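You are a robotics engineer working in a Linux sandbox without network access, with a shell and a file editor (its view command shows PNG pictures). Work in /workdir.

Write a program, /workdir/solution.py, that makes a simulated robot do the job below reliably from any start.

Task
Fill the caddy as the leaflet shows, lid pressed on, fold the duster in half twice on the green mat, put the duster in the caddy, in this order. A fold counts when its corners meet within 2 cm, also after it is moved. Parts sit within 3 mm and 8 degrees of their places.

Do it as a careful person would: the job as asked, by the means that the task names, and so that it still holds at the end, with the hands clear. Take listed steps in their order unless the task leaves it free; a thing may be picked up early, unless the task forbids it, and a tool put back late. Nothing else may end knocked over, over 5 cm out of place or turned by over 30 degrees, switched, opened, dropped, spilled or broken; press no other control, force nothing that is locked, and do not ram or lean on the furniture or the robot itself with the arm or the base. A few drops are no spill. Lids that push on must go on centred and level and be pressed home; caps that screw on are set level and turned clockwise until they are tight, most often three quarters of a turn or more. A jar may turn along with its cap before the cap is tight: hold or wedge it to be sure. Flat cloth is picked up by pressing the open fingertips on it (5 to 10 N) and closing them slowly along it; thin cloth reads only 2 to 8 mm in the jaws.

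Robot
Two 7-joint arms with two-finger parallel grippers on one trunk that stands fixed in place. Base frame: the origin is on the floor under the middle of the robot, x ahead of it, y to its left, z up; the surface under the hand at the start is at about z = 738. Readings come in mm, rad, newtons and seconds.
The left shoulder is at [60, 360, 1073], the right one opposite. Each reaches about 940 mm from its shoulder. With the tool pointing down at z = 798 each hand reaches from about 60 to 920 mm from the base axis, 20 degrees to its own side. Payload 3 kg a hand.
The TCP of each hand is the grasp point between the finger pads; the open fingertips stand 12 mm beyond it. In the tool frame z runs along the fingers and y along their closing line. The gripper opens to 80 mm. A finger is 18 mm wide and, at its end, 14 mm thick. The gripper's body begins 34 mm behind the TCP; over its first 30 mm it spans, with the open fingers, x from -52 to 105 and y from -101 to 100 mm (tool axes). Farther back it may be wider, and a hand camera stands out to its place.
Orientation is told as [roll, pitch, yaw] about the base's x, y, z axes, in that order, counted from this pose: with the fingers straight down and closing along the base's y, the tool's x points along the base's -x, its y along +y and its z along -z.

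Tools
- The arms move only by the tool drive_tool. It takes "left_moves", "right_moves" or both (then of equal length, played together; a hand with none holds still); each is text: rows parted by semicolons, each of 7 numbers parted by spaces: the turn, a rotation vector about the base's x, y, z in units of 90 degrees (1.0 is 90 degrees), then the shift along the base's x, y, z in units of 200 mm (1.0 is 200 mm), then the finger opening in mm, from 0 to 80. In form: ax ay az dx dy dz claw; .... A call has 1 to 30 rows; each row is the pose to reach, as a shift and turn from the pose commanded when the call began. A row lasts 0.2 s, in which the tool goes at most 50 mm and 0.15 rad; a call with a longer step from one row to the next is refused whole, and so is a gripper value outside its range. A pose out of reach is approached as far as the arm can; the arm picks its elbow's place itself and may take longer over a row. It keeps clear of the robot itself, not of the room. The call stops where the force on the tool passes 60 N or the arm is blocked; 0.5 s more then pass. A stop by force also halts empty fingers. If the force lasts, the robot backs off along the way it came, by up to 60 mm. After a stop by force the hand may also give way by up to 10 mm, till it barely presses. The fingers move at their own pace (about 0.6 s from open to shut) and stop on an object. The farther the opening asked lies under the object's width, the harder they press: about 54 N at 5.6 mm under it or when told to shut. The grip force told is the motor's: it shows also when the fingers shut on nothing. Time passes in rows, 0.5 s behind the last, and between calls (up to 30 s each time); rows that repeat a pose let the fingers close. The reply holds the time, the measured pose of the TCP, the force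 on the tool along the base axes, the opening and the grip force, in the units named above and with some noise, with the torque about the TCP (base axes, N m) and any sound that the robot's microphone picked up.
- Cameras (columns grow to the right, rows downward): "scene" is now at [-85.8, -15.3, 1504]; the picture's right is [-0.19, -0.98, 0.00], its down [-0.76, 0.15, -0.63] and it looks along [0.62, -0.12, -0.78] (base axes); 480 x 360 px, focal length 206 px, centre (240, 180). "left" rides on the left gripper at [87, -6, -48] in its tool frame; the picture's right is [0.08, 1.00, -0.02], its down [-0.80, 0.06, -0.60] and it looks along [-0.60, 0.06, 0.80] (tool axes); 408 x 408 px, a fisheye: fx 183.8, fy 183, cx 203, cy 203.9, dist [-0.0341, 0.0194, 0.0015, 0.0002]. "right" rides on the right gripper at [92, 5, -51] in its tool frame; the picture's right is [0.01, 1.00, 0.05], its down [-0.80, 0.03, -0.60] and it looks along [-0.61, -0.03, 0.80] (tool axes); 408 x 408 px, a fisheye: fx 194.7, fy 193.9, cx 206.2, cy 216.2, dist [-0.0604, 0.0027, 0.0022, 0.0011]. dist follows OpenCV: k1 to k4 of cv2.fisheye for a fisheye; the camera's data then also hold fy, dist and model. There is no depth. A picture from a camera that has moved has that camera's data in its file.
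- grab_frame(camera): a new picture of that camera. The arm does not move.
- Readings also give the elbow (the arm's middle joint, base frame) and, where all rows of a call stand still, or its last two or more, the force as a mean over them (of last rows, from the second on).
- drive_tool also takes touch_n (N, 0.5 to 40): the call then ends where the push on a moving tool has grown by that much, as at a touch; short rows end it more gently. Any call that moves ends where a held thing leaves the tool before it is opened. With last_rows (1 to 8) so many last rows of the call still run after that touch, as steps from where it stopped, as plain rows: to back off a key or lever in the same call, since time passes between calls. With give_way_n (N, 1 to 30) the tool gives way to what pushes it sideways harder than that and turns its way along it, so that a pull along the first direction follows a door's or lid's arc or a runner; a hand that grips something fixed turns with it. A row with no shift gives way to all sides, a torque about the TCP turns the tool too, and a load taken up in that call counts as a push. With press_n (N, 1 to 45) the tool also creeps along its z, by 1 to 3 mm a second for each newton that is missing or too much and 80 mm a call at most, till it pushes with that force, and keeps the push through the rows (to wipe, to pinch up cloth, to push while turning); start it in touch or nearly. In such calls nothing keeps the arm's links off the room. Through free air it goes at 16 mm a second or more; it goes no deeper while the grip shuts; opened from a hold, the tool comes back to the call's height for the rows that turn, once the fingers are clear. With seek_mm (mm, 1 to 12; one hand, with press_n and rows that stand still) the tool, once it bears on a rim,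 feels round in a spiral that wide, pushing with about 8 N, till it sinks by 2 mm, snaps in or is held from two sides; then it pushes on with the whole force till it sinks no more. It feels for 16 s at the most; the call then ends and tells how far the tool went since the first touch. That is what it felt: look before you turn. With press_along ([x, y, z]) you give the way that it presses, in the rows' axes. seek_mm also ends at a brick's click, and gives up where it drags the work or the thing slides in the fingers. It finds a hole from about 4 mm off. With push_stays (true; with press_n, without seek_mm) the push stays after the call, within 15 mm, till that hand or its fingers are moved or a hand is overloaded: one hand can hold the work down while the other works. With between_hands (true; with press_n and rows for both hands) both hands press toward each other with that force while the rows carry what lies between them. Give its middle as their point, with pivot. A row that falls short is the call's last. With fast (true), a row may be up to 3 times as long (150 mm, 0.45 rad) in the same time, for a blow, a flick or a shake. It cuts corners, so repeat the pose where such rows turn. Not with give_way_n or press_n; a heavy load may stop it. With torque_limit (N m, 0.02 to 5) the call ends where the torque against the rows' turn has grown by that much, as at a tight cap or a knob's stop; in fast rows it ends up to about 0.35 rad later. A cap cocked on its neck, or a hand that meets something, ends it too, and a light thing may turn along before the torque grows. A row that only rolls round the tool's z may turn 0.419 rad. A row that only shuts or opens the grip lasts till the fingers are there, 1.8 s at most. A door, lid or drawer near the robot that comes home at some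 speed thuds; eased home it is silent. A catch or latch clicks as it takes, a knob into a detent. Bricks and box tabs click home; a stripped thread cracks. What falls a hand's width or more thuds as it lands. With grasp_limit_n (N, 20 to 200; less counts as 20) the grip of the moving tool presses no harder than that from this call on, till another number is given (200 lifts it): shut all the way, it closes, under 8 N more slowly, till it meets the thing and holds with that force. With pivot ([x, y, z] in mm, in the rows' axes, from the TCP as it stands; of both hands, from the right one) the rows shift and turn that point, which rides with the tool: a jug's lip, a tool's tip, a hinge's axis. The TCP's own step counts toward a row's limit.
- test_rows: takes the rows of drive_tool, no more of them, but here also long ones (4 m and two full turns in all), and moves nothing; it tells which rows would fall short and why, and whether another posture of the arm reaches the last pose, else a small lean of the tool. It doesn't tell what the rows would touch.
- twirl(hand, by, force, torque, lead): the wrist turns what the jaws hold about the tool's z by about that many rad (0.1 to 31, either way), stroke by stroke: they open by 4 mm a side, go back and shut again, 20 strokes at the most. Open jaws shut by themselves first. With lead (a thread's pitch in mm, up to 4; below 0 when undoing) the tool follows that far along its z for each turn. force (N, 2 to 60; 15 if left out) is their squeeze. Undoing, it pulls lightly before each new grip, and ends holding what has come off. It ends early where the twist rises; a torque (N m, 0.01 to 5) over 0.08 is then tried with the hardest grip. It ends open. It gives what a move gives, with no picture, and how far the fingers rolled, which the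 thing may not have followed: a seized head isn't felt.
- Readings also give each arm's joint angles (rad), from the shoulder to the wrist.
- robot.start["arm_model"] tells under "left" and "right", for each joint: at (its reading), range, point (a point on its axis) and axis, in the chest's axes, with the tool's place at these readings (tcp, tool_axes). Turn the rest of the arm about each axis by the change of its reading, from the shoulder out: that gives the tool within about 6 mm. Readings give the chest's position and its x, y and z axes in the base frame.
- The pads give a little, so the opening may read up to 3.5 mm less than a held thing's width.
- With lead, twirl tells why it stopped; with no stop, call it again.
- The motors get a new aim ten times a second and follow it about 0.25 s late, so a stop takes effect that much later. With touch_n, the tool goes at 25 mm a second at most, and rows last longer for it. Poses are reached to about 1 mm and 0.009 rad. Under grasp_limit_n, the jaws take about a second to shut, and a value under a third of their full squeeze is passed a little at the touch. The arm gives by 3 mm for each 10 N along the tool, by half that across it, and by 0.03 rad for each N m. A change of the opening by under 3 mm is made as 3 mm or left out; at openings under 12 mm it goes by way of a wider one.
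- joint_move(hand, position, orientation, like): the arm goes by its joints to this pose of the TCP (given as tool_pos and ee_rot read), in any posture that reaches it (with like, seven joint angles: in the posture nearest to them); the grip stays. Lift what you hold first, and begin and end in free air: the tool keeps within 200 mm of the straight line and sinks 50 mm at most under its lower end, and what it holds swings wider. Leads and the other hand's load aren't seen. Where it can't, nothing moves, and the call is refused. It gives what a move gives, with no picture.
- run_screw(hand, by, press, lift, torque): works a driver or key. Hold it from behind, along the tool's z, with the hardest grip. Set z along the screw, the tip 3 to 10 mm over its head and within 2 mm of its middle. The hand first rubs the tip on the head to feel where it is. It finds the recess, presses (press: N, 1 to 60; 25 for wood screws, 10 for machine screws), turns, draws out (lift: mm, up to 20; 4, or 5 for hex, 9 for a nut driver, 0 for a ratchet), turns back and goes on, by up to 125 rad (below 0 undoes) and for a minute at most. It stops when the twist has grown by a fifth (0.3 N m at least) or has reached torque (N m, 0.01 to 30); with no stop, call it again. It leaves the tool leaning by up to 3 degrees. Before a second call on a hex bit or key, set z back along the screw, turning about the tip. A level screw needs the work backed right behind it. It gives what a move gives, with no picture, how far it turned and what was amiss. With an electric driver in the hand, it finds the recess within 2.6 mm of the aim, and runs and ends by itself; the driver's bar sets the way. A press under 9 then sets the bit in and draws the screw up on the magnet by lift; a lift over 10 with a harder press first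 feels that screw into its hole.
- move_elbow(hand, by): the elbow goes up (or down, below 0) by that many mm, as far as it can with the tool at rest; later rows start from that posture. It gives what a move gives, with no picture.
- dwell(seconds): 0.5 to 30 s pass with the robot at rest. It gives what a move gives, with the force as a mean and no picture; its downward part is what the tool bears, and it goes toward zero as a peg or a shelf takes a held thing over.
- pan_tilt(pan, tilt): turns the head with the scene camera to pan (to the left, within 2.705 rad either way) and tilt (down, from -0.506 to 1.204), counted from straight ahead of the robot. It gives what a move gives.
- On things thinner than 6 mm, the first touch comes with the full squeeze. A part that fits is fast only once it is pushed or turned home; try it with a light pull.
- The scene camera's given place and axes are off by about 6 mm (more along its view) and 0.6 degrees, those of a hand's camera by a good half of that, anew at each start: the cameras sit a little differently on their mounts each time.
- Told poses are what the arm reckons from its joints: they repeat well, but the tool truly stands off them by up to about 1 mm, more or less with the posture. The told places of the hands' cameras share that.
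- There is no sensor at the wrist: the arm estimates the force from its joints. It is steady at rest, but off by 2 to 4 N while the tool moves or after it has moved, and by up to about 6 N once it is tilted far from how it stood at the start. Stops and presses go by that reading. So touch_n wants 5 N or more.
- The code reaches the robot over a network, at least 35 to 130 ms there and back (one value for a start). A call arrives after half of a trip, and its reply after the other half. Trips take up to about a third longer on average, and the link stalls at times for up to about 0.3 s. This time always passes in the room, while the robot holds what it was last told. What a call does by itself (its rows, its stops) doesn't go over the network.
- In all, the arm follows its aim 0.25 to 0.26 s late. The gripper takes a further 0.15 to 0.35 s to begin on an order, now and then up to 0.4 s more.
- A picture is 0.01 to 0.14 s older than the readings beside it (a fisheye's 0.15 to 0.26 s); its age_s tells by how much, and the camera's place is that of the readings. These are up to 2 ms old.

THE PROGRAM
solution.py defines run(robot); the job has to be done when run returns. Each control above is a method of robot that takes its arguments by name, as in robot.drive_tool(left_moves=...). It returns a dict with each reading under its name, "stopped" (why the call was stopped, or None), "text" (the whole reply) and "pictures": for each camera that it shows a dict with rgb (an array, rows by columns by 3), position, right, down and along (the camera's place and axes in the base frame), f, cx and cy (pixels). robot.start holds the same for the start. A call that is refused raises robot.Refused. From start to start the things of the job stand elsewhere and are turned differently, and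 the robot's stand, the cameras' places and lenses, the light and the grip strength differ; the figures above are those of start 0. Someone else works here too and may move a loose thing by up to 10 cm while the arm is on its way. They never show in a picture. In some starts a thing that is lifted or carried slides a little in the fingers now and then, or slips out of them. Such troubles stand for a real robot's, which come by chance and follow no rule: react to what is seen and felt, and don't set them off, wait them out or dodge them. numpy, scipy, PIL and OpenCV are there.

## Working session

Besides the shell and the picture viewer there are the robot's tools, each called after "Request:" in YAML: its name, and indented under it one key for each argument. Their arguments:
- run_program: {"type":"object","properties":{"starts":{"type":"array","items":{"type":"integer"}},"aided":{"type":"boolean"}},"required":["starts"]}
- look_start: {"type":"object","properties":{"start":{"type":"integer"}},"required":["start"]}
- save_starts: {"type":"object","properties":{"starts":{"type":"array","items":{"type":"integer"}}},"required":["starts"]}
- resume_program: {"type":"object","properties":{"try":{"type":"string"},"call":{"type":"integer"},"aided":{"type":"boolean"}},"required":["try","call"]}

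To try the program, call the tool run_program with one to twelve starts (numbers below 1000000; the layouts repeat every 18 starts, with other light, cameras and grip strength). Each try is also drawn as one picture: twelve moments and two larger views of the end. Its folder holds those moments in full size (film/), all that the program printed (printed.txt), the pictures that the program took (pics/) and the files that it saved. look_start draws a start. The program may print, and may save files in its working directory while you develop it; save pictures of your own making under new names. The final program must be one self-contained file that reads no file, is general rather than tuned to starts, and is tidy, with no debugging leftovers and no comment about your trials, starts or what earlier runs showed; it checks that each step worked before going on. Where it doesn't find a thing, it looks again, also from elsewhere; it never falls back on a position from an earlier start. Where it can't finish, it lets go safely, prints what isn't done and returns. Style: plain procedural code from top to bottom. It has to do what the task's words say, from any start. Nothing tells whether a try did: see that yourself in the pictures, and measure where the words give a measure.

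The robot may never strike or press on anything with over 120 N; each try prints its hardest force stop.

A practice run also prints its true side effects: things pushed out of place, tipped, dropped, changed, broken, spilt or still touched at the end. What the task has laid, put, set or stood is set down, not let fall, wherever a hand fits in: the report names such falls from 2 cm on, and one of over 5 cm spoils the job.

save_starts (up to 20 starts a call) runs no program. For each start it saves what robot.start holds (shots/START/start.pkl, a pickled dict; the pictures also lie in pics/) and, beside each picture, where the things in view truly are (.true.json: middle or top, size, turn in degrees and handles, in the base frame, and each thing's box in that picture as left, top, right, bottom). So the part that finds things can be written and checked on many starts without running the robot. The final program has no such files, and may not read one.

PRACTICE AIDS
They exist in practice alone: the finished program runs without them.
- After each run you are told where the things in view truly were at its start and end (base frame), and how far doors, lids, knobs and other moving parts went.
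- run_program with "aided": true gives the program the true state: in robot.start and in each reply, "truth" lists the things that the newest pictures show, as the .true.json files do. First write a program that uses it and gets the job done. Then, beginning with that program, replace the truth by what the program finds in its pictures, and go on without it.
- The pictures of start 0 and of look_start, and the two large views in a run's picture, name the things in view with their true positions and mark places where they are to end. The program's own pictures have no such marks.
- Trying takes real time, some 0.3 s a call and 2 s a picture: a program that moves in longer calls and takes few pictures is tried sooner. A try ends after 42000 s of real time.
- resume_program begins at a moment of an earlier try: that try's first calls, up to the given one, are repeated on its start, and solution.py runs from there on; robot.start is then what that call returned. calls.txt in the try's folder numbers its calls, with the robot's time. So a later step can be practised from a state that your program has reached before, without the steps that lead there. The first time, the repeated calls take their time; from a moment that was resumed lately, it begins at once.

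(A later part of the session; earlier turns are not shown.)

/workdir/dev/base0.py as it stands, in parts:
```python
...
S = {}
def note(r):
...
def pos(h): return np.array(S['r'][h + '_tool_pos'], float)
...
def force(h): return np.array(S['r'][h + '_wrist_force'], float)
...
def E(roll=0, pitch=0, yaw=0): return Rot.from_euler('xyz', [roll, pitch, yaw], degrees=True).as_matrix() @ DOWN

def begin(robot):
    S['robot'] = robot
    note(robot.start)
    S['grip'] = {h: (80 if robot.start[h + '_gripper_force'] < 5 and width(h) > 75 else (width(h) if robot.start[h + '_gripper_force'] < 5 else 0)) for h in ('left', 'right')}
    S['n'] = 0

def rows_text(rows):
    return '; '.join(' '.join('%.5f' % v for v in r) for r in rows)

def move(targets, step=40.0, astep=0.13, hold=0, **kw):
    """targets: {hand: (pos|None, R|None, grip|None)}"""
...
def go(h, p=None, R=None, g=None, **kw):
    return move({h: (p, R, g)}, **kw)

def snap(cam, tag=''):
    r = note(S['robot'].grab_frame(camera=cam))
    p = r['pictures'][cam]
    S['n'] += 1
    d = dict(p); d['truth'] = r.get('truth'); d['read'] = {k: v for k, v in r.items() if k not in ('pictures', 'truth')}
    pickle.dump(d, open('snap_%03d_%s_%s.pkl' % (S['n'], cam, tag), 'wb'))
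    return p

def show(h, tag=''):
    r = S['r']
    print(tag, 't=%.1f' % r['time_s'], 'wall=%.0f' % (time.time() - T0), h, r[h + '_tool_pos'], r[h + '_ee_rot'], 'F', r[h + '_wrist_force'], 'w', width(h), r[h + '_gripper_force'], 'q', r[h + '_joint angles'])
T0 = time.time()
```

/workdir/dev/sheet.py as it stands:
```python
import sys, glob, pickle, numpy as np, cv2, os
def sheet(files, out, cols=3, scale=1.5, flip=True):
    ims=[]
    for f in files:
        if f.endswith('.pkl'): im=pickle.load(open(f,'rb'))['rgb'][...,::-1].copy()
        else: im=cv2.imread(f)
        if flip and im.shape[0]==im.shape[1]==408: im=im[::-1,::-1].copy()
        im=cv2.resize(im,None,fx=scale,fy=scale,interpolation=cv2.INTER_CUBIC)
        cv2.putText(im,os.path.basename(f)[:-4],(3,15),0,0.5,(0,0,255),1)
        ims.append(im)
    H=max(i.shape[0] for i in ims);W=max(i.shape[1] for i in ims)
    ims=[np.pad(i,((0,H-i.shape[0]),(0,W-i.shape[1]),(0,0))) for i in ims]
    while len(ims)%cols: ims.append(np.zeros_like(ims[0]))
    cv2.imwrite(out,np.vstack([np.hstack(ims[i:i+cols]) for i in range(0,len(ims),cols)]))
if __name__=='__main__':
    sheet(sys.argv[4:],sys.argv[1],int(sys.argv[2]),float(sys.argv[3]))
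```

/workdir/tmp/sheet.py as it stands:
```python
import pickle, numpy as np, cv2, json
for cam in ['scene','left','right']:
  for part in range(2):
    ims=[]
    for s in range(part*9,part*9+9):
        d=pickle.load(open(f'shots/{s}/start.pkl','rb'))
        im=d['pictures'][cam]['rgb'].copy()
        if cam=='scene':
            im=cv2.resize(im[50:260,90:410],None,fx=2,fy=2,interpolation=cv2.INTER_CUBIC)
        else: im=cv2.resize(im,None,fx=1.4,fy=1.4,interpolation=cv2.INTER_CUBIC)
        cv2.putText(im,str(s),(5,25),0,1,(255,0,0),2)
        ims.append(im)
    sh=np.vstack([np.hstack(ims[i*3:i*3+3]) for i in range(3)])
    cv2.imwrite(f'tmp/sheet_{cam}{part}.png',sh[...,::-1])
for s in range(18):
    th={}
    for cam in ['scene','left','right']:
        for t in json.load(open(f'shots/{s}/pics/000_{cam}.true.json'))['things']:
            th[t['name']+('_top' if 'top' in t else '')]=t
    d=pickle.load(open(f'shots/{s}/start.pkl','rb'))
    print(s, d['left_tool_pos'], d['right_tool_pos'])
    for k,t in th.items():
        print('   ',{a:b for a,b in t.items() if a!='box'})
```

View /workdir/tmp/a.png

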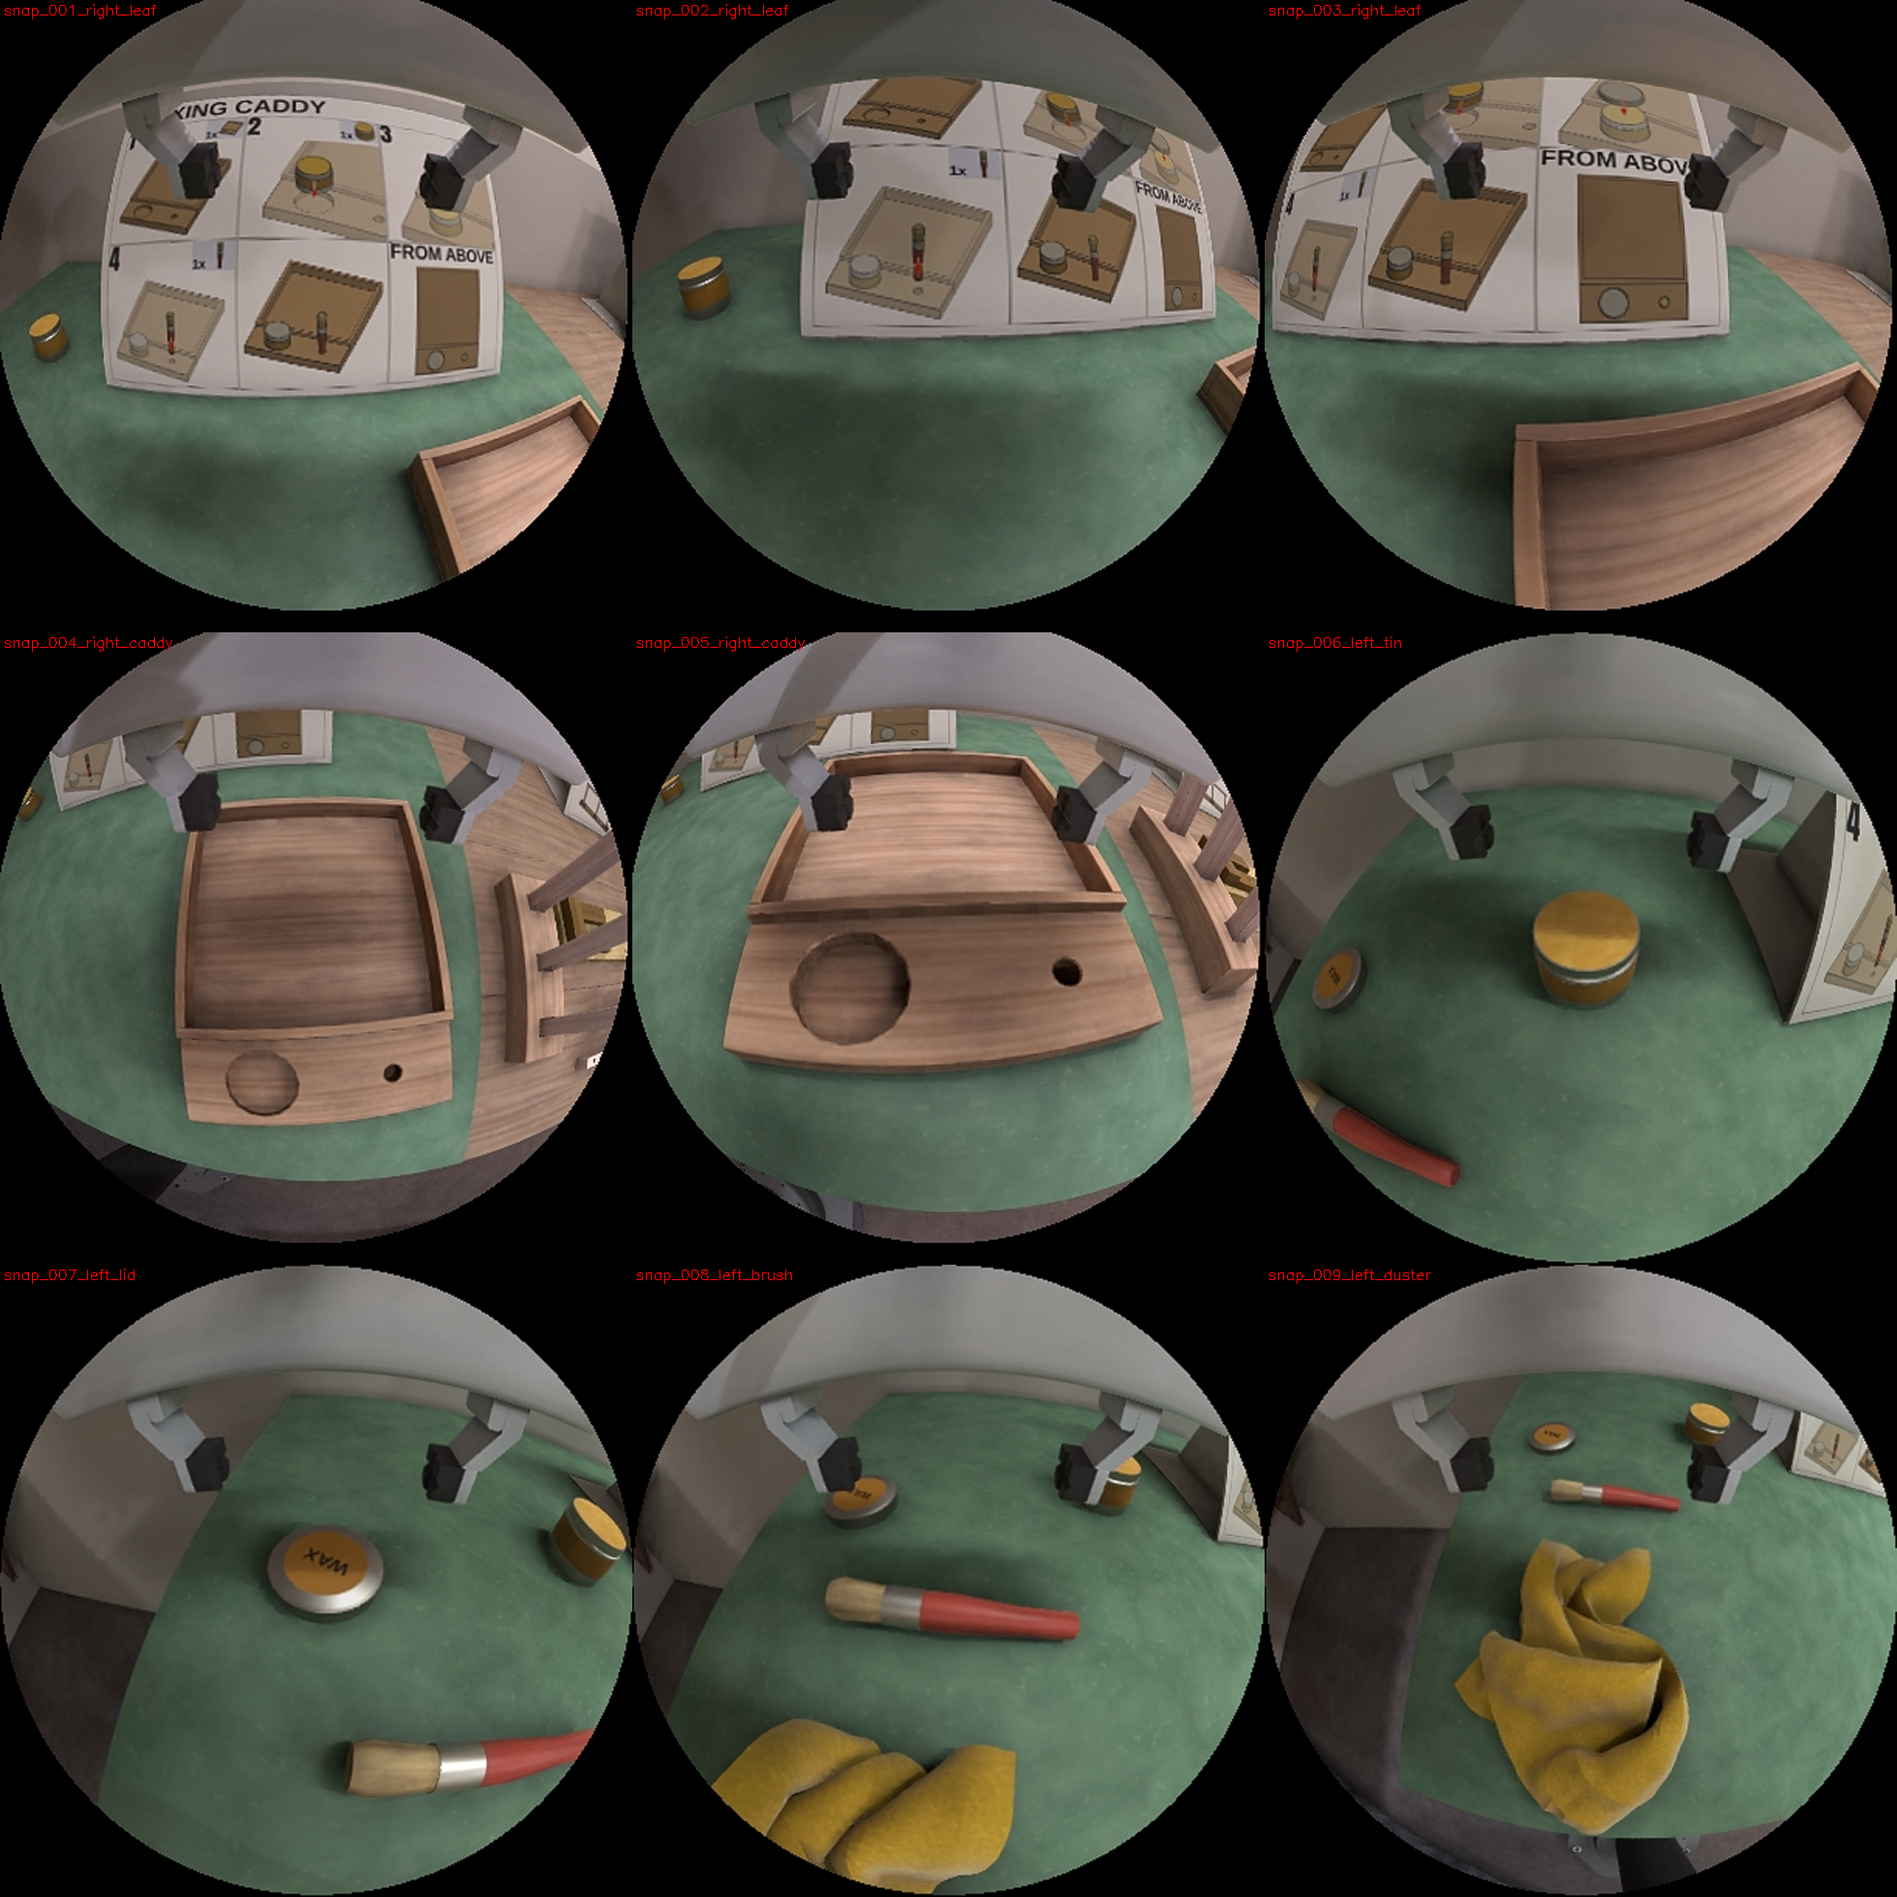

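View /workdir/runs/004_start0/film.png

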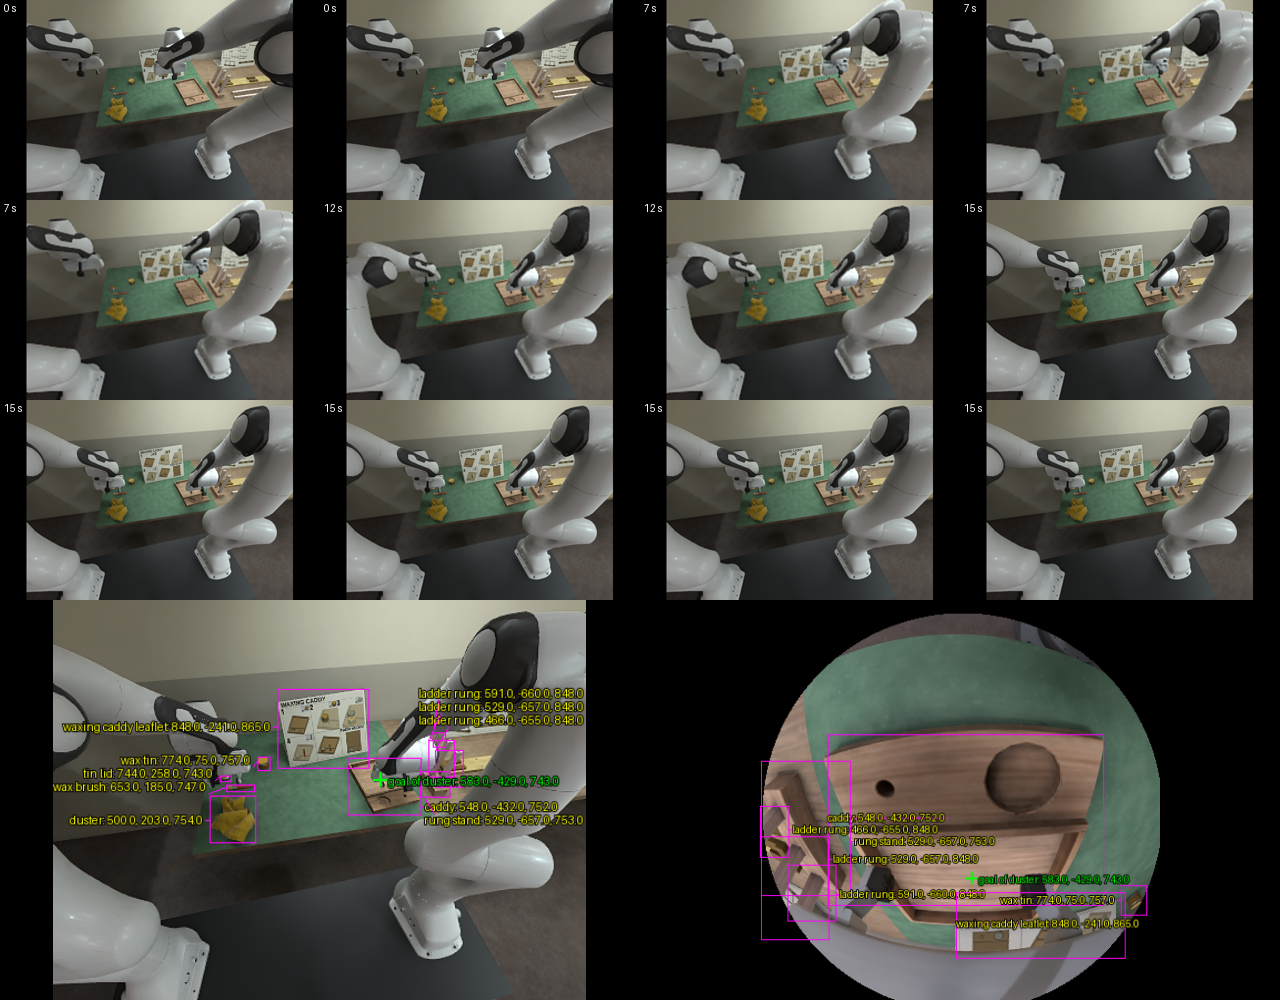

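```bash
cd /workdir && cat >> dev/base0.py <<'E'

def cloth():
    t = S['truth']['duster']
    return np.array(t['own_corners']), t
def pc(tag=''):
    c, t = cloth()
    print(tag, 'corners', c.astype(int).tolist(), 'open', t['lies_open'], 'top', t['top_z'], {k: v for k, v in t.items() if k not in ('name', 'own_corners', 'corners', 'lies_open', 'top_z', 'box')}, 'wall=%.0f' % (time.time() - T0), 't', S['r']['time_s'])

def drive(h, rows, **kw):
    r = note(S['robot'].drive_tool(**{h + '_moves': rows_text(rows)}, **kw))
    S['grip'][h] = rows[-1][6]
    if r['stopped']: print('  stopped:', r['stopped'])
    return r

def pinch(h, xy, yaw, zt, op=40, press=7):
    go(h, [xy[0], xy[1], zt + 70], E(0, 0, yaw), op)
    go(h, [xy[0], xy[1], zt + 20], E(0, 0, yaw), op, step=25)
    show(h, 'above')
    drive(h, [[0] * 6 + [op]] * 5 + [[0] * 6 + [g] for g in np.linspace(op, 0, 8)[1:]] + [[0] * 7] * 2, press_n=press)
    show(h, 'pinched')
E
cat dev/base0.py > solution.py; cat >> solution.py <<'E'

def run(robot):
    begin(robot)
    pc()
    go('left', [430, 20, 800], E(0, 0, 0), 40); show('left')
    r = go('left', [430, 20, 730], touch_n=6); show('left'); print(r['text'][:300])
    go('left', [430, 20, 850])
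    go('left', [473, 285, 850])
    pinch('left', [473, 285], 0, 738)
    snap('left', 'pinched'); pc()
    go('left', [473, 285, 900]); show('left'); snap('left', 'up'); snap('scene'); pc()
    go('right', [450, -350, 1000])
    go('left', [473, 200, 1250]); show('left'); snap('left', 'up'); snap('scene'); pc()
    go('left', [473, 0, 1250]); show('left'); snap('left', 'up'); snap('scene'); pc()
    note(robot.dwell(seconds=2)); snap('scene'); pc(); snap('right')
    go('left', [473, -100, 1170]); go('left', [473, 250, 780]); snap('scene'); pc(); snap('right'); snap('left')
E
```

```text
(no output)
```

Request:
run_program:
  starts: [0]
  aided: true

```text
start 0: the program ran to its end; ended at 31 s after 26 calls; force stops 0; side effects: none; picture: runs/005_start0/film.png
truly, at the start (base frame, mm): wax tin middle [774.0, 75.0, 757.0], turned 113.0 degrees; wax brush middle [653.0, 185.0, 747.0], turned 169.0 degrees; tin lid middle [744.0, 258.0, 743.0], turned 63.0 degrees; duster middle [500.0, 203.0, 754.0], its own corners [[593.0, 241.0, 739.0], [589.0, 159.0, 752.0], [394.0, 193.0, 738.0], [473.0, 301.0, 738.0]], 27% lying open; green mat top [699.0, -129.0, 738.0], turned -92.0 degrees; caddy top [583.0, -429.0, 743.0], turned -85.0 degrees; caddy middle [548.0, -432.0, 752.0], turned -85.0 degrees; waxing caddy leaflet middle [848.0, -241.0, 865.0], turned -85.0 degrees
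truly, at the end (base frame, mm): wax tin middle [774.0, 75.0, 757.0], turned 113.0 degrees; wax brush middle [653.0, 185.0, 747.0], turned 169.0 degrees; tin lid middle [744.0, 258.0, 743.0], turned 63.0 degrees; duster middle [500.0, 212.0, 750.0], its own corners [[596.0, 241.0, 738.0], [590.0, 161.0, 749.0], [391.0, 206.0, 738.0], [476.0, 323.0, 738.0]], 30% lying open; green mat top [699.0, -129.0, 738.0], turned -92.0 degrees; caddy top [583.0, -429.0, 743.0], turned -85.0 degrees; caddy middle [548.0, -432.0, 752.0], turned -85.0 degrees; ladder rung middle [466.0, -655.0, 848.0], turned -92.0 degrees; ladder rung middle [529.0, -657.0, 848.0], turned -92.0 degrees; ladder rung middle [591.0, -660.0, 848.0], turned -92.0 degrees; rung stand middle [529.0, -657.0, 753.0], turned -2.0 degrees; waxing caddy leaflet middle [848.0, -241.0, 865.0], turned -85.0 degrees
, 159, 752], [394, 193, 738], [473, 301, 738]] open 0.27 top 796.0 {'centre': [500.0, 203.0, 754.0]} wall=0 t 0.0
 t=2.5 wall=1 left [430.0, 19.5, 799.8] [0.003, 0.0, 0.002] F [-2.2, 0.9, -1.0] w 40.0 0.1 q [0.501, 0.403, 0.213, 2.367, -0.227, 0.391, 0.909]
  stopped: stopped in row 2 (left hand): the force on the tool changed by as much as was asked; the commanded pose now lies on the row's line, as far along as the tool got
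 t=5.5 wall=3 left [429.7, 20.2, 750.0] [0.0, 0.0, 0.002] F [-0.8, 0.6, -0.2] w 40.0 0.5 q [0.548, 0.538, 0.152, 2.33, -0.276, 0.288, 0.946]
time_s: 5.5
left_tool_pos: [429.7, 20.2, 750.0]
left_ee_rot: [0.0, 0.0, 0.002]
left_wrist_force: [-0.8, 0.6, -0.2]
left_ft_torque: [-0.18, -0.28, 0.0]
left_grip_width: 40.0
left_gripper_force: 0.5
left_joint angles: [0.548, 0.538, 0.152, 2.33, -0.276, 0.288, 0.946]
left_elbow: [251.1, 228.0, 1302.9]
above t=10.5 wall=6 left [473.1, 284.3, 758.7] [0.0, 0.0, 0.002] F [1.2, 1.0, -0.5] w 40.0 0.0 q [0.122, 0.389, 0.037, 2.611, -0.099, 0.143, 0.257]
pinched t=14.4 wall=16 left [473.6, 284.0, 753.0] [0.002, -0.002, -0.006] F [0.5, -1.5, 6.1] w 0.0 33.5 q [0.133, 0.41, 0.028, 2.602, -0.105, 0.129, 0.257]
 corners [[596, 241, 738], [590, 161, 749], [391, 206, 738], [477, 322, 738]] open 0.3 top 782.0 {'centre': [501.0, 213.0, 750.0]} wall=17 t 14.4
 t=15.9 wall=19 left [471.8, 285.8, 896.4] [0.006, 0.0, -0.005] F [0.7, -1.1, -1.9] w 0.0 33.4 q [0.089, -0.054, 0.091, 2.667, -0.002, 0.531, 0.178]
 corners [[596, 241, 738], [590, 161, 749], [391, 206, 738], [476, 323, 738]] open 0.3 top 781.0 {'centre': [500.0, 212.0, 750.0]} wall=20 t 15.9
 t=20.0 wall=22 left [472.5, 199.4, 1250.2] [0.007, 0.002, -0.005] F [-0.7, -2.2, -1.6] w 0.0 33.1 q [0.161, -0.363, 0.173, 1.986, 0.054, 1.517, 0.314]
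 corners [[596, 241, 738], [590, 161, 749], [391, 206, 738], [476, 323, 738]] open 0.3 top 781.0 {'centre': [500.0, 212.0, 750.0]} wall=22 t 20.0
 t=22.4 wall=23 left [473.9, 1.5, 1250.3] [0.005, 0.0, -0.003] F [-1.0, -1.9, -2.4] w 0.0 33.2 q [0.286, -0.031, 0.421, 1.641, 0.01, 1.532, 0.703]
 corners [[596, 241, 738], [590, 161, 749], [391, 206, 738], [476, 323, 738]] open 0.3 top 781.0 {'centre': [500.0, 212.0, 750.0]} wall=24 t 22.4
 corners [[596, 241, 738], [590, 161, 749], [391, 206, 738], [476, 323, 738]] open 0.3 top 781.0 {'centre': [500.0, 212.0, 750.0]} wall=25 t 25.0
 corners [[596, 241, 738], [590, 161, 749], [391, 206, 738], [476, 323, 738]] open 0.3 top 781.0 {'centre': [500.0, 212.0, 750.0]} wall=30 t 30.7
```

```bash
cd /workdir && python3 dev/sheet.py tmp/a.png 2 1.5 runs/005_start0/snap_00[12]*.pkl; cat runs/005_start0/calls.txt | head -12
```

```text
1 2.5 s drive_tool
2 5.5 s drive_tool
3 6.7 s drive_tool
4 8.6 s drive_tool
5 9.6 s drive_tool
6 10.5 s drive_tool
7 14.4 s drive_tool
8 14.5 s grab_frame
9 15.9 s drive_tool
10 15.9 s grab_frame
11 15.9 s grab_frame
12 17.3 s drive_tool
```

View /workdir/tmp/a.png

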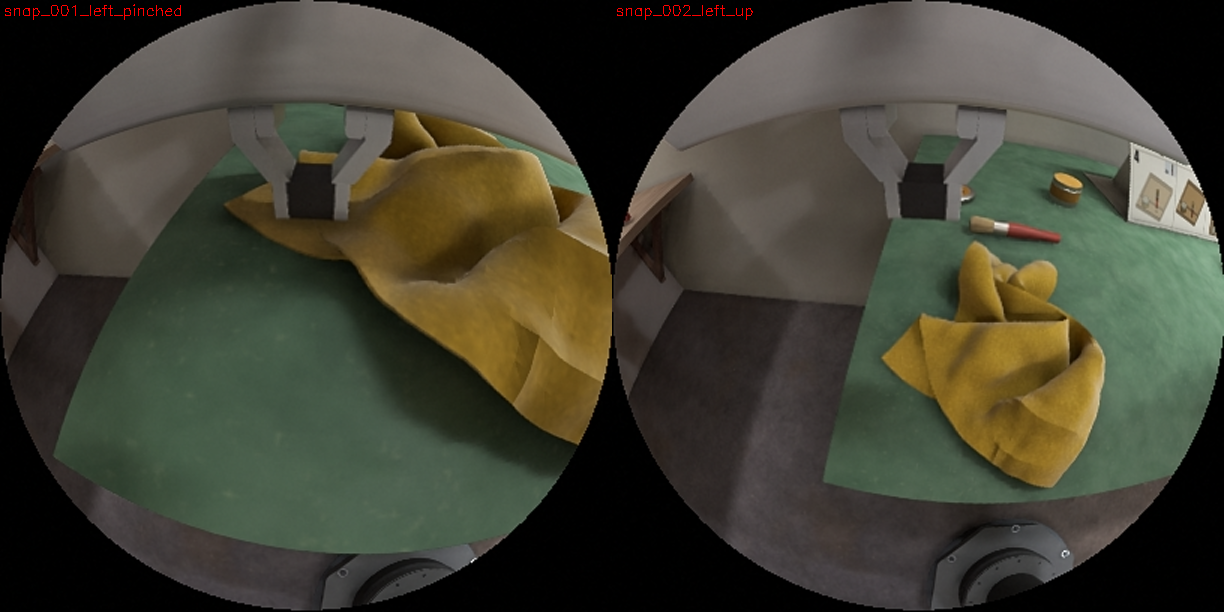

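```bash
cd /workdir && cat dev/base0.py > solution.py; cat >> solution.py <<'E'

def run(robot):
    begin(robot)
    pc()
    go('right', [450, -350, 1000])
    go('left', [580, 170, 850])
    pinch('left', [580, 165], 0, 738, op=60)
    snap('left', 'pinched'); pc()
    go('left', [540, 165, 900]); show('left'); snap('left', 'up'); snap('scene'); pc()
    go('left', [473, 100, 1250]); show('left'); snap('left', 'up'); snap('scene'); pc()
    go('right', [473, -200, 900], E(0, -53, 90)); show('right')
    note(robot.dwell(seconds=2)); snap('scene'); pc(); snap('right')
    go('left', [473, 0, 1170]); go('left', [473, 300, 780]); snap('scene'); pc(); snap('right'); snap('left')
E
```

```text
(no output)
```

Request:
run_program:
  starts: [0]
  aided: true

```text
start 0: the program ran to its end; ended at 27 s after 21 calls; force stops 0; side effects: duster is still touched; picture: runs/006_start0/film.png
truly, at the start (base frame, mm): wax tin middle [774.0, 75.0, 757.0], turned 113.0 degrees; wax brush middle [653.0, 185.0, 747.0], turned 169.0 degrees; tin lid middle [744.0, 258.0, 743.0], turned 63.0 degrees; duster middle [500.0, 203.0, 754.0], its own corners [[593.0, 241.0, 739.0], [589.0, 159.0, 752.0], [394.0, 193.0, 738.0], [473.0, 301.0, 738.0]], 27% lying open; green mat top [699.0, -129.0, 738.0], turned -92.0 degrees; caddy top [583.0, -429.0, 743.0], turned -85.0 degrees; caddy middle [548.0, -432.0, 752.0], turned -85.0 degrees; waxing caddy leaflet middle [848.0, -241.0, 865.0], turned -85.0 degrees
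truly, at the end (base frame, mm): wax tin middle [774.0, 75.0, 757.0], turned 113.0 degrees; wax brush middle [653.0, 185.0, 747.0], turned 169.0 degrees; tin lid middle [744.0, 258.0, 743.0], turned 63.0 degrees; duster middle [433.0, 186.0, 752.0], its own corners [[393.0, 89.0, 745.0], [476.0, 298.0, 778.0], [464.0, 135.0, 740.0], [429.0, 97.0, 739.0]], 26% lying open; green mat top [699.0, -129.0, 738.0], turned -92.0 degrees; caddy top [583.0, -429.0, 743.0], turned -85.0 degrees; caddy middle [548.0, -432.0, 752.0], turned -85.0 degrees; waxing caddy leaflet middle [848.0, -241.0, 865.0], turned -85.0 degrees
 corners [[593, 241, 739], [589, 159, 752], [394, 193, 738], [473, 301, 738]] open 0.27 top 796.0 {'centre': [500.0, 203.0, 754.0]} wall=0 t 0.0
above t=5.0 wall=4 left [580.1, 165.3, 758.4] [0.002, 0.002, 0.0] F [-1.3, 0.1, -1.7] w 60.1 0.2 q [0.264, 0.595, 0.082, 2.155, -0.12, 0.396, 0.443]
pinched t=10.1 wall=19 left [582.1, 165.2, 752.8] [-0.005, -0.007, 0.006] F [-1.0, 0.6, 8.0] w 2.2 53.5 q [0.262, 0.611, 0.082, 2.15, -0.119, 0.375, 0.443]
 corners [[620, 197, 739], [584, 165, 752], [394, 194, 738], [474, 302, 738]] open 0.28 top 778.0 {'centre': [502.0, 193.0, 750.0]} wall=19 t 10.1
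 t=11.5 wall=23 left [537.5, 165.3, 893.5] [-0.006, -0.002, 0.005] F [0.8, 0.3, -3.0] w 2.2 54.1 q [0.234, 0.188, 0.148, 2.347, -0.038, 0.604, 0.417]
 corners [[623, 167, 738], [540, 165, 893], [387, 198, 738], [474, 302, 738]] open 0.29 top 909.0 {'centre': [495.0, 188.0, 777.0]} wall=24 t 11.5
 t=14.3 wall=31 left [472.9, 100.4, 1251.4] [-0.008, -0.004, 0.005] F [-2.0, -1.1, -1.9] w 2.2 54.4 q [0.293, -0.232, 0.23, 1.857, 0.058, 1.503, 0.518]
 corners [[409, 49, 1018], [475, 100, 1250], [443, 106, 1008], [437, 144, 889]] open 0.14 top 1267.0 {'centre': [447.0, 103.0, 1075.0]} wall=32 t 14.3
 t=17.7 wall=37 right [473.3, -199.7, 900.4] [-0.002, -0.925, 1.573] F [-3.5, -1.0, -2.3] w 80.0 0.1 q [1.103, 0.162, -1.005, 2.553, 1.386, 1.086, -2.555]
 corners [[413, 39, 1020], [475, 100, 1250], [443, 99, 1007], [430, 144, 889]] open 0.14 top 1266.0 {'centre': [446.0, 102.0, 1075.0]} wall=42 t 20.3
 corners [[393, 89, 745], [476, 298, 778], [464, 135, 740], [429, 97, 739]] open 0.26 top 795.0 {'centre': [433.0, 186.0, 752.0]} wall=57 t 26.4
```

```bash
cd /workdir && python3 dev/sheet.py tmp/a.png 4 1.0 runs/006_start0/snap_*.pkl; cat runs/006_start0/calls.txt
```

```text
1 1.3 s drive_tool
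2 3.1 s drive_tool
3 4.0 s drive_tool
4 5.0 s drive_tool
5 10.1 s drive_tool
6 10.2 s grab_frame
7 11.5 s drive_tool
8 11.5 s grab_frame
9 11.6 s grab_frame
10 14.3 s drive_tool
11 14.3 s grab_frame
12 14.4 s grab_frame
13 17.7 s drive_tool
14 20.3 s dwell
15 20.3 s grab_frame
16 20.4 s grab_frame
17 22.5 s drive_tool
18 26.4 s drive_tool
19 26.4 s grab_frame
20 26.4 s grab_frame
21 26.5 s grab_frame
```

View /workdir/tmp/a.png

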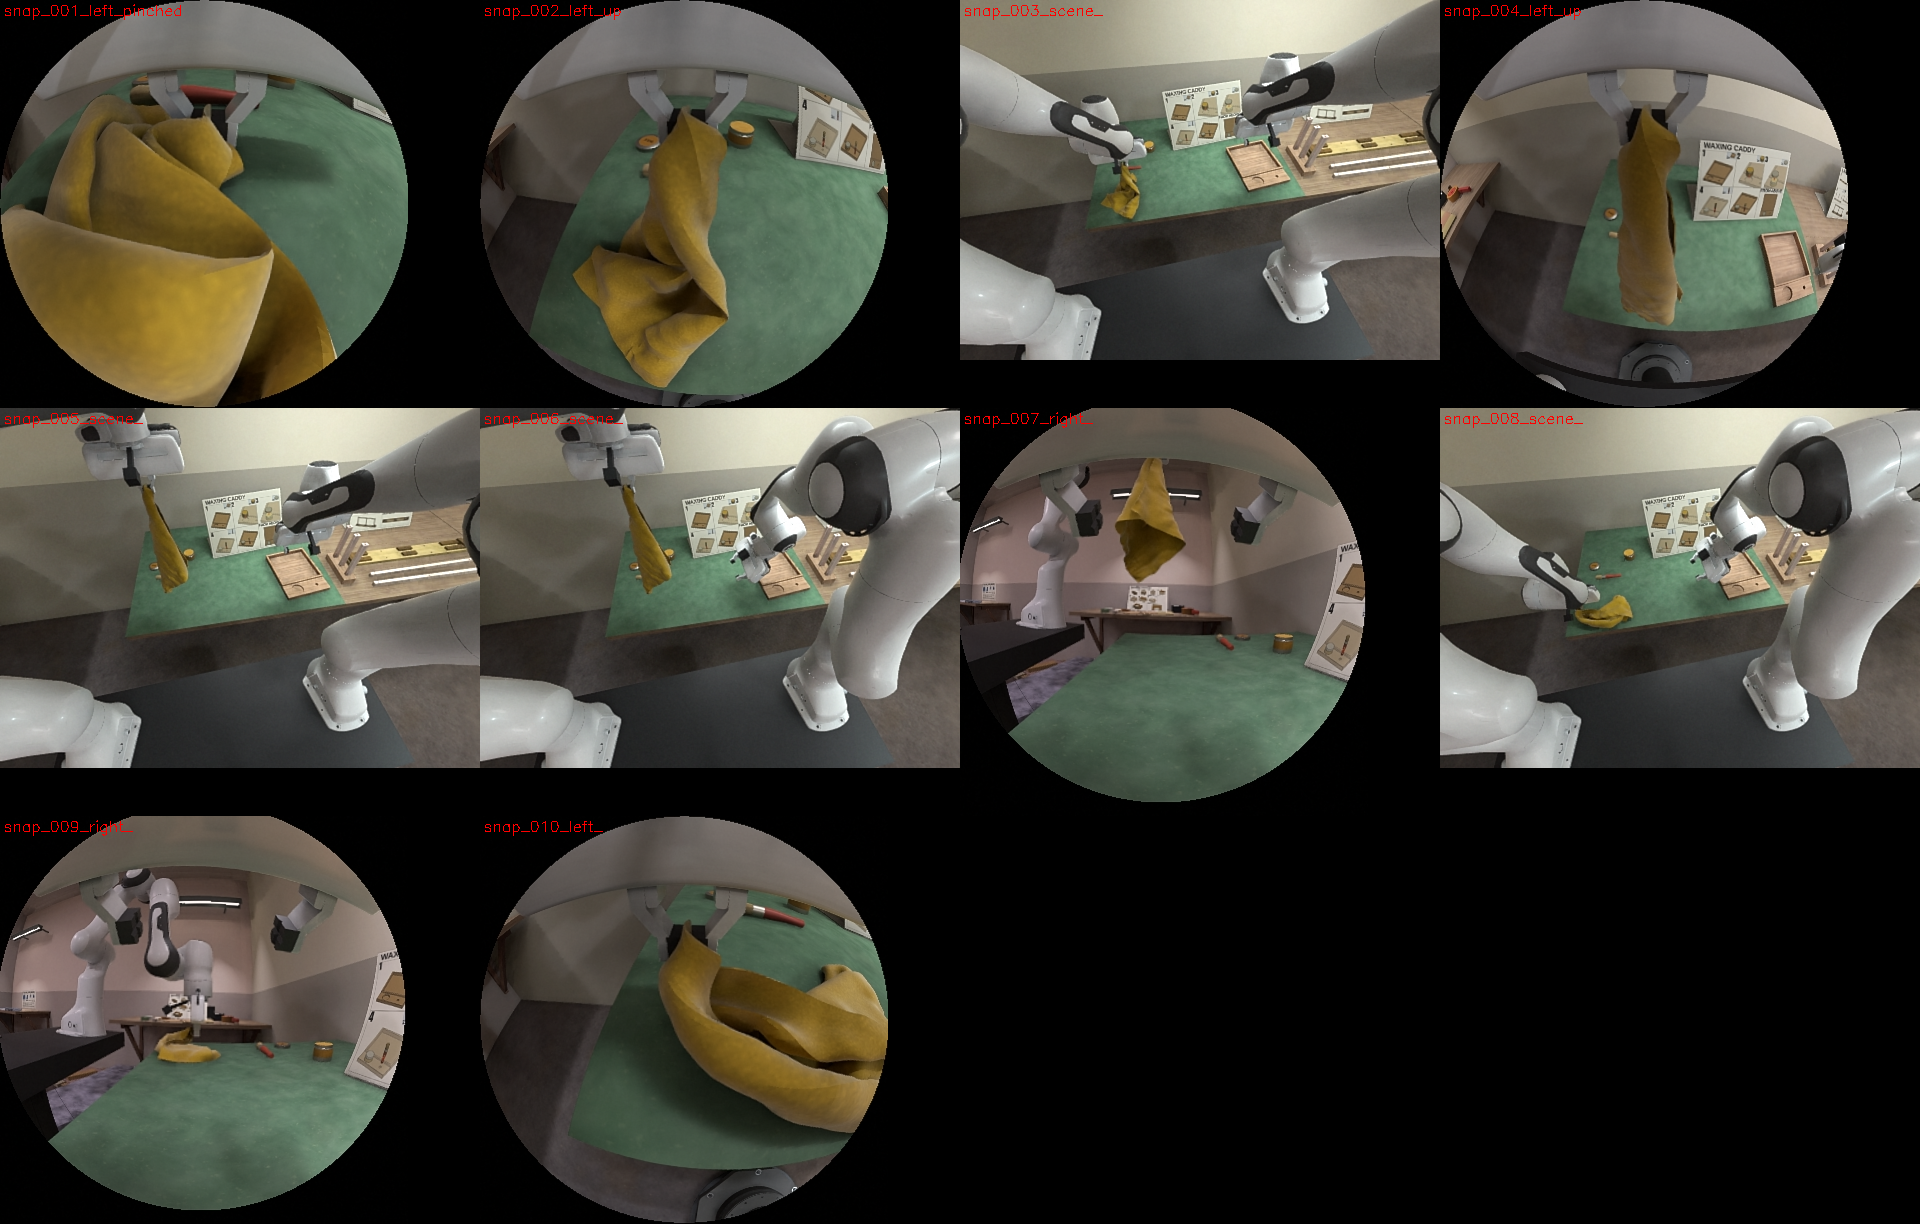

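```bash
cd /workdir && cat dev/base0.py > solution.py; cat >> solution.py <<'E'

def run(robot):
    begin(robot)
    snap('scene'); pc()
    c, _ = cloth()
    B = c[0]
    R = E(0, -60, 90)
    go('right', B + [0, -110, 0], R, 80); show('right'); snap('right')
    go('right', B + [0, -50, 10], R, 80); show('right'); snap('right')
    go('right', B + [0, 8, 10], R, 60); show('right'); snap('right')
    go('right', g=0, hold=2); show('right'); snap('right'); pc()
    move({'left': ([560, 20, 1100], None, None), 'right': ([560, -200, 1100], E(0, -30, 90), None)}); show('left'); show('right'); snap('scene'); pc()
    for i in range(5):
        go('right', pos('right') + [0, -12, 0], hold=3); show('left'); show('right'); snap('scene'); pc()
        if abs(force('right')[1]) > 8: break
E
```

```text
(no output)
```

Request:
resume_program:
  try: "006_start0"
  call: 14
  aided: true

```text
start 0: the program ran to its end; ended at 32 s after 15 calls; force stops 0; side effects: duster is still touched; picture: runs/007_start0/film.png
truly, at the start (base frame, mm): wax tin middle [774.0, 75.0, 757.0], turned 113.0 degrees; wax brush middle [653.0, 185.0, 747.0], turned 169.0 degrees; tin lid middle [744.0, 258.0, 743.0], turned 63.0 degrees; duster middle [500.0, 203.0, 754.0], its own corners [[593.0, 241.0, 739.0], [589.0, 159.0, 752.0], [394.0, 193.0, 738.0], [473.0, 301.0, 738.0]], 27% lying open; green mat top [699.0, -129.0, 738.0], turned -92.0 degrees; caddy top [583.0, -429.0, 743.0], turned -85.0 degrees; caddy middle [548.0, -432.0, 752.0], turned -85.0 degrees; waxing caddy leaflet middle [848.0, -241.0, 865.0], turned -85.0 degrees
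truly, at the end (base frame, mm): wax tin middle [774.0, 75.0, 757.0], turned 113.0 degrees; wax brush middle [653.0, 185.0, 747.0], turned 169.0 degrees; tin lid middle [744.0, 258.0, 743.0], turned 63.0 degrees; duster middle [549.0, -146.0, 1050.0], its own corners [[560.0, -231.0, 1107.0], [562.0, 17.0, 1099.0], [554.0, -190.0, 1050.0], [607.0, -210.0, 907.0]], 14% lying open; green mat top [699.0, -129.0, 738.0], turned -92.0 degrees; caddy top [583.0, -429.0, 743.0], turned -85.0 degrees; waxing caddy leaflet middle [848.0, -241.0, 865.0], turned -85.0 degrees; caddy middle [548.0, -432.0, 752.0], turned -85.0 degrees
 corners [[413, 39, 1020], [475, 100, 1250], [443, 99, 1007], [430, 144, 889]] open 0.14 top 1266.0 {'centre': [446.0, 102.0, 1075.0]} wall=31 t 20.3
 t=21.9 wall=33 right [412.7, -70.7, 1020.3] [-0.009, -1.04, 1.581] F [-4.1, 0.5, -1.5] w 80.0 0.0 q [1.215, -0.367, -0.719, 2.679, 1.356, 0.667, -2.215]
 t=22.9 wall=36 right [412.5, -10.8, 1029.9] [0.005, -1.052, 1.569] F [-5.0, 0.5, -1.9] w 80.0 0.0 q [1.333, -0.258, -0.695, 2.576, 1.506, 0.646, -2.213]
 t=24.4 wall=39 right [413.6, 46.8, 1029.2] [-0.007, -1.049, 1.572] F [-4.8, -0.6, 0.1] w 60.1 0.0 q [1.389, -0.117, -0.641, 2.461, 1.649, 0.637, -2.224]
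 t=27.3 wall=45 right [413.6, 46.9, 1029.2] [-0.007, -1.049, 1.572] F [-4.7, -0.4, 0.3] w 3.1 54.1 q [1.389, -0.119, -0.641, 2.461, 1.651, 0.637, -2.225]
 corners [[414, 27, 1022], [476, 100, 1250], [425, 102, 1007], [417, 151, 890]] open 0.11 top 1266.0 {'centre': [437.0, 103.0, 1074.0]} wall=45 t 27.3
 t=29.5 wall=51 left [560.3, 18.9, 1100.4] [-0.009, -0.003, 0.005] F [1.1, -1.9, -1.8] w 2.2 53.8 q [0.33, 0.157, 0.284, 1.801, -0.042, 1.182, 0.632]
 t=29.5 wall=51 right [560.1, -200.6, 1100.0] [0.007, -0.523, 1.564] F [-2.9, 1.9, -1.1] w 3.1 53.8 q [0.965, -0.18, -0.768, 2.208, 0.463, 1.009, -1.607]
 corners [[561, -218, 1106], [563, 19, 1099], [556, -170, 1051], [615, -201, 911]] open 0.14 top 1124.0 {'centre': [553.0, -133.0, 1048.0]} wall=51 t 29.5
 t=30.9 wall=55 left [560.1, 18.8, 1100.6] [-0.01, -0.003, 0.007] F [1.5, -4.5, -1.0] w 2.2 53.6 q [0.33, 0.155, 0.284, 1.803, -0.04, 1.182, 0.632]
 t=30.9 wall=55 right [560.0, -211.2, 1099.7] [0.007, -0.524, 1.565] F [-3.1, 5.1, -1.3] w 3.1 53.8 q [0.953, -0.188, -0.777, 2.213, 0.454, 1.019, -1.62]
 corners [[560, -223, 1107], [562, 18, 1099], [556, -180, 1051], [612, -204, 909]] open 0.14 top 1123.0 {'centre': [551.0, -139.0, 1050.0]} wall=55 t 30.9
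 t=32.3 wall=59 left [559.6, 16.9, 1100.7] [-0.012, -0.003, 0.007] F [1.3, -8.7, -1.2] w 2.3 54.3 q [0.332, 0.155, 0.286, 1.801, -0.038, 1.18, 0.635]
 t=32.3 wall=59 right [559.1, -221.2, 1099.7] [0.007, -0.522, 1.567] F [-3.1, 9.4, -2.4] w 3.1 53.7 q [0.941, -0.197, -0.782, 2.217, 0.443, 1.028, -1.632]
 corners [[560, -231, 1107], [562, 17, 1099], [554, -190, 1050], [606, -211, 907]] open 0.14 top 1121.0 {'centre': [549.0, -146.0, 1050.0]} wall=59 t 32.3
```

```bash
cd /workdir && python3 dev/sheet.py tmp/a.png 3 1.2 runs/007_start0/snap_00[234568]*.pkl; cat runs/007_start0/calls.txt | tail -16
```

```text
14 20.3 s dwell
15 20.3 s grab_frame
16 21.9 s drive_tool
17 21.9 s grab_frame
18 22.9 s drive_tool
19 22.9 s grab_frame
20 24.4 s drive_tool
21 24.4 s grab_frame
22 27.3 s drive_tool
23 27.4 s grab_frame
24 29.5 s drive_tool
25 29.6 s grab_frame
26 30.9 s drive_tool
27 31.0 s grab_frame
28 32.3 s drive_tool
29 32.4 s grab_frame
```

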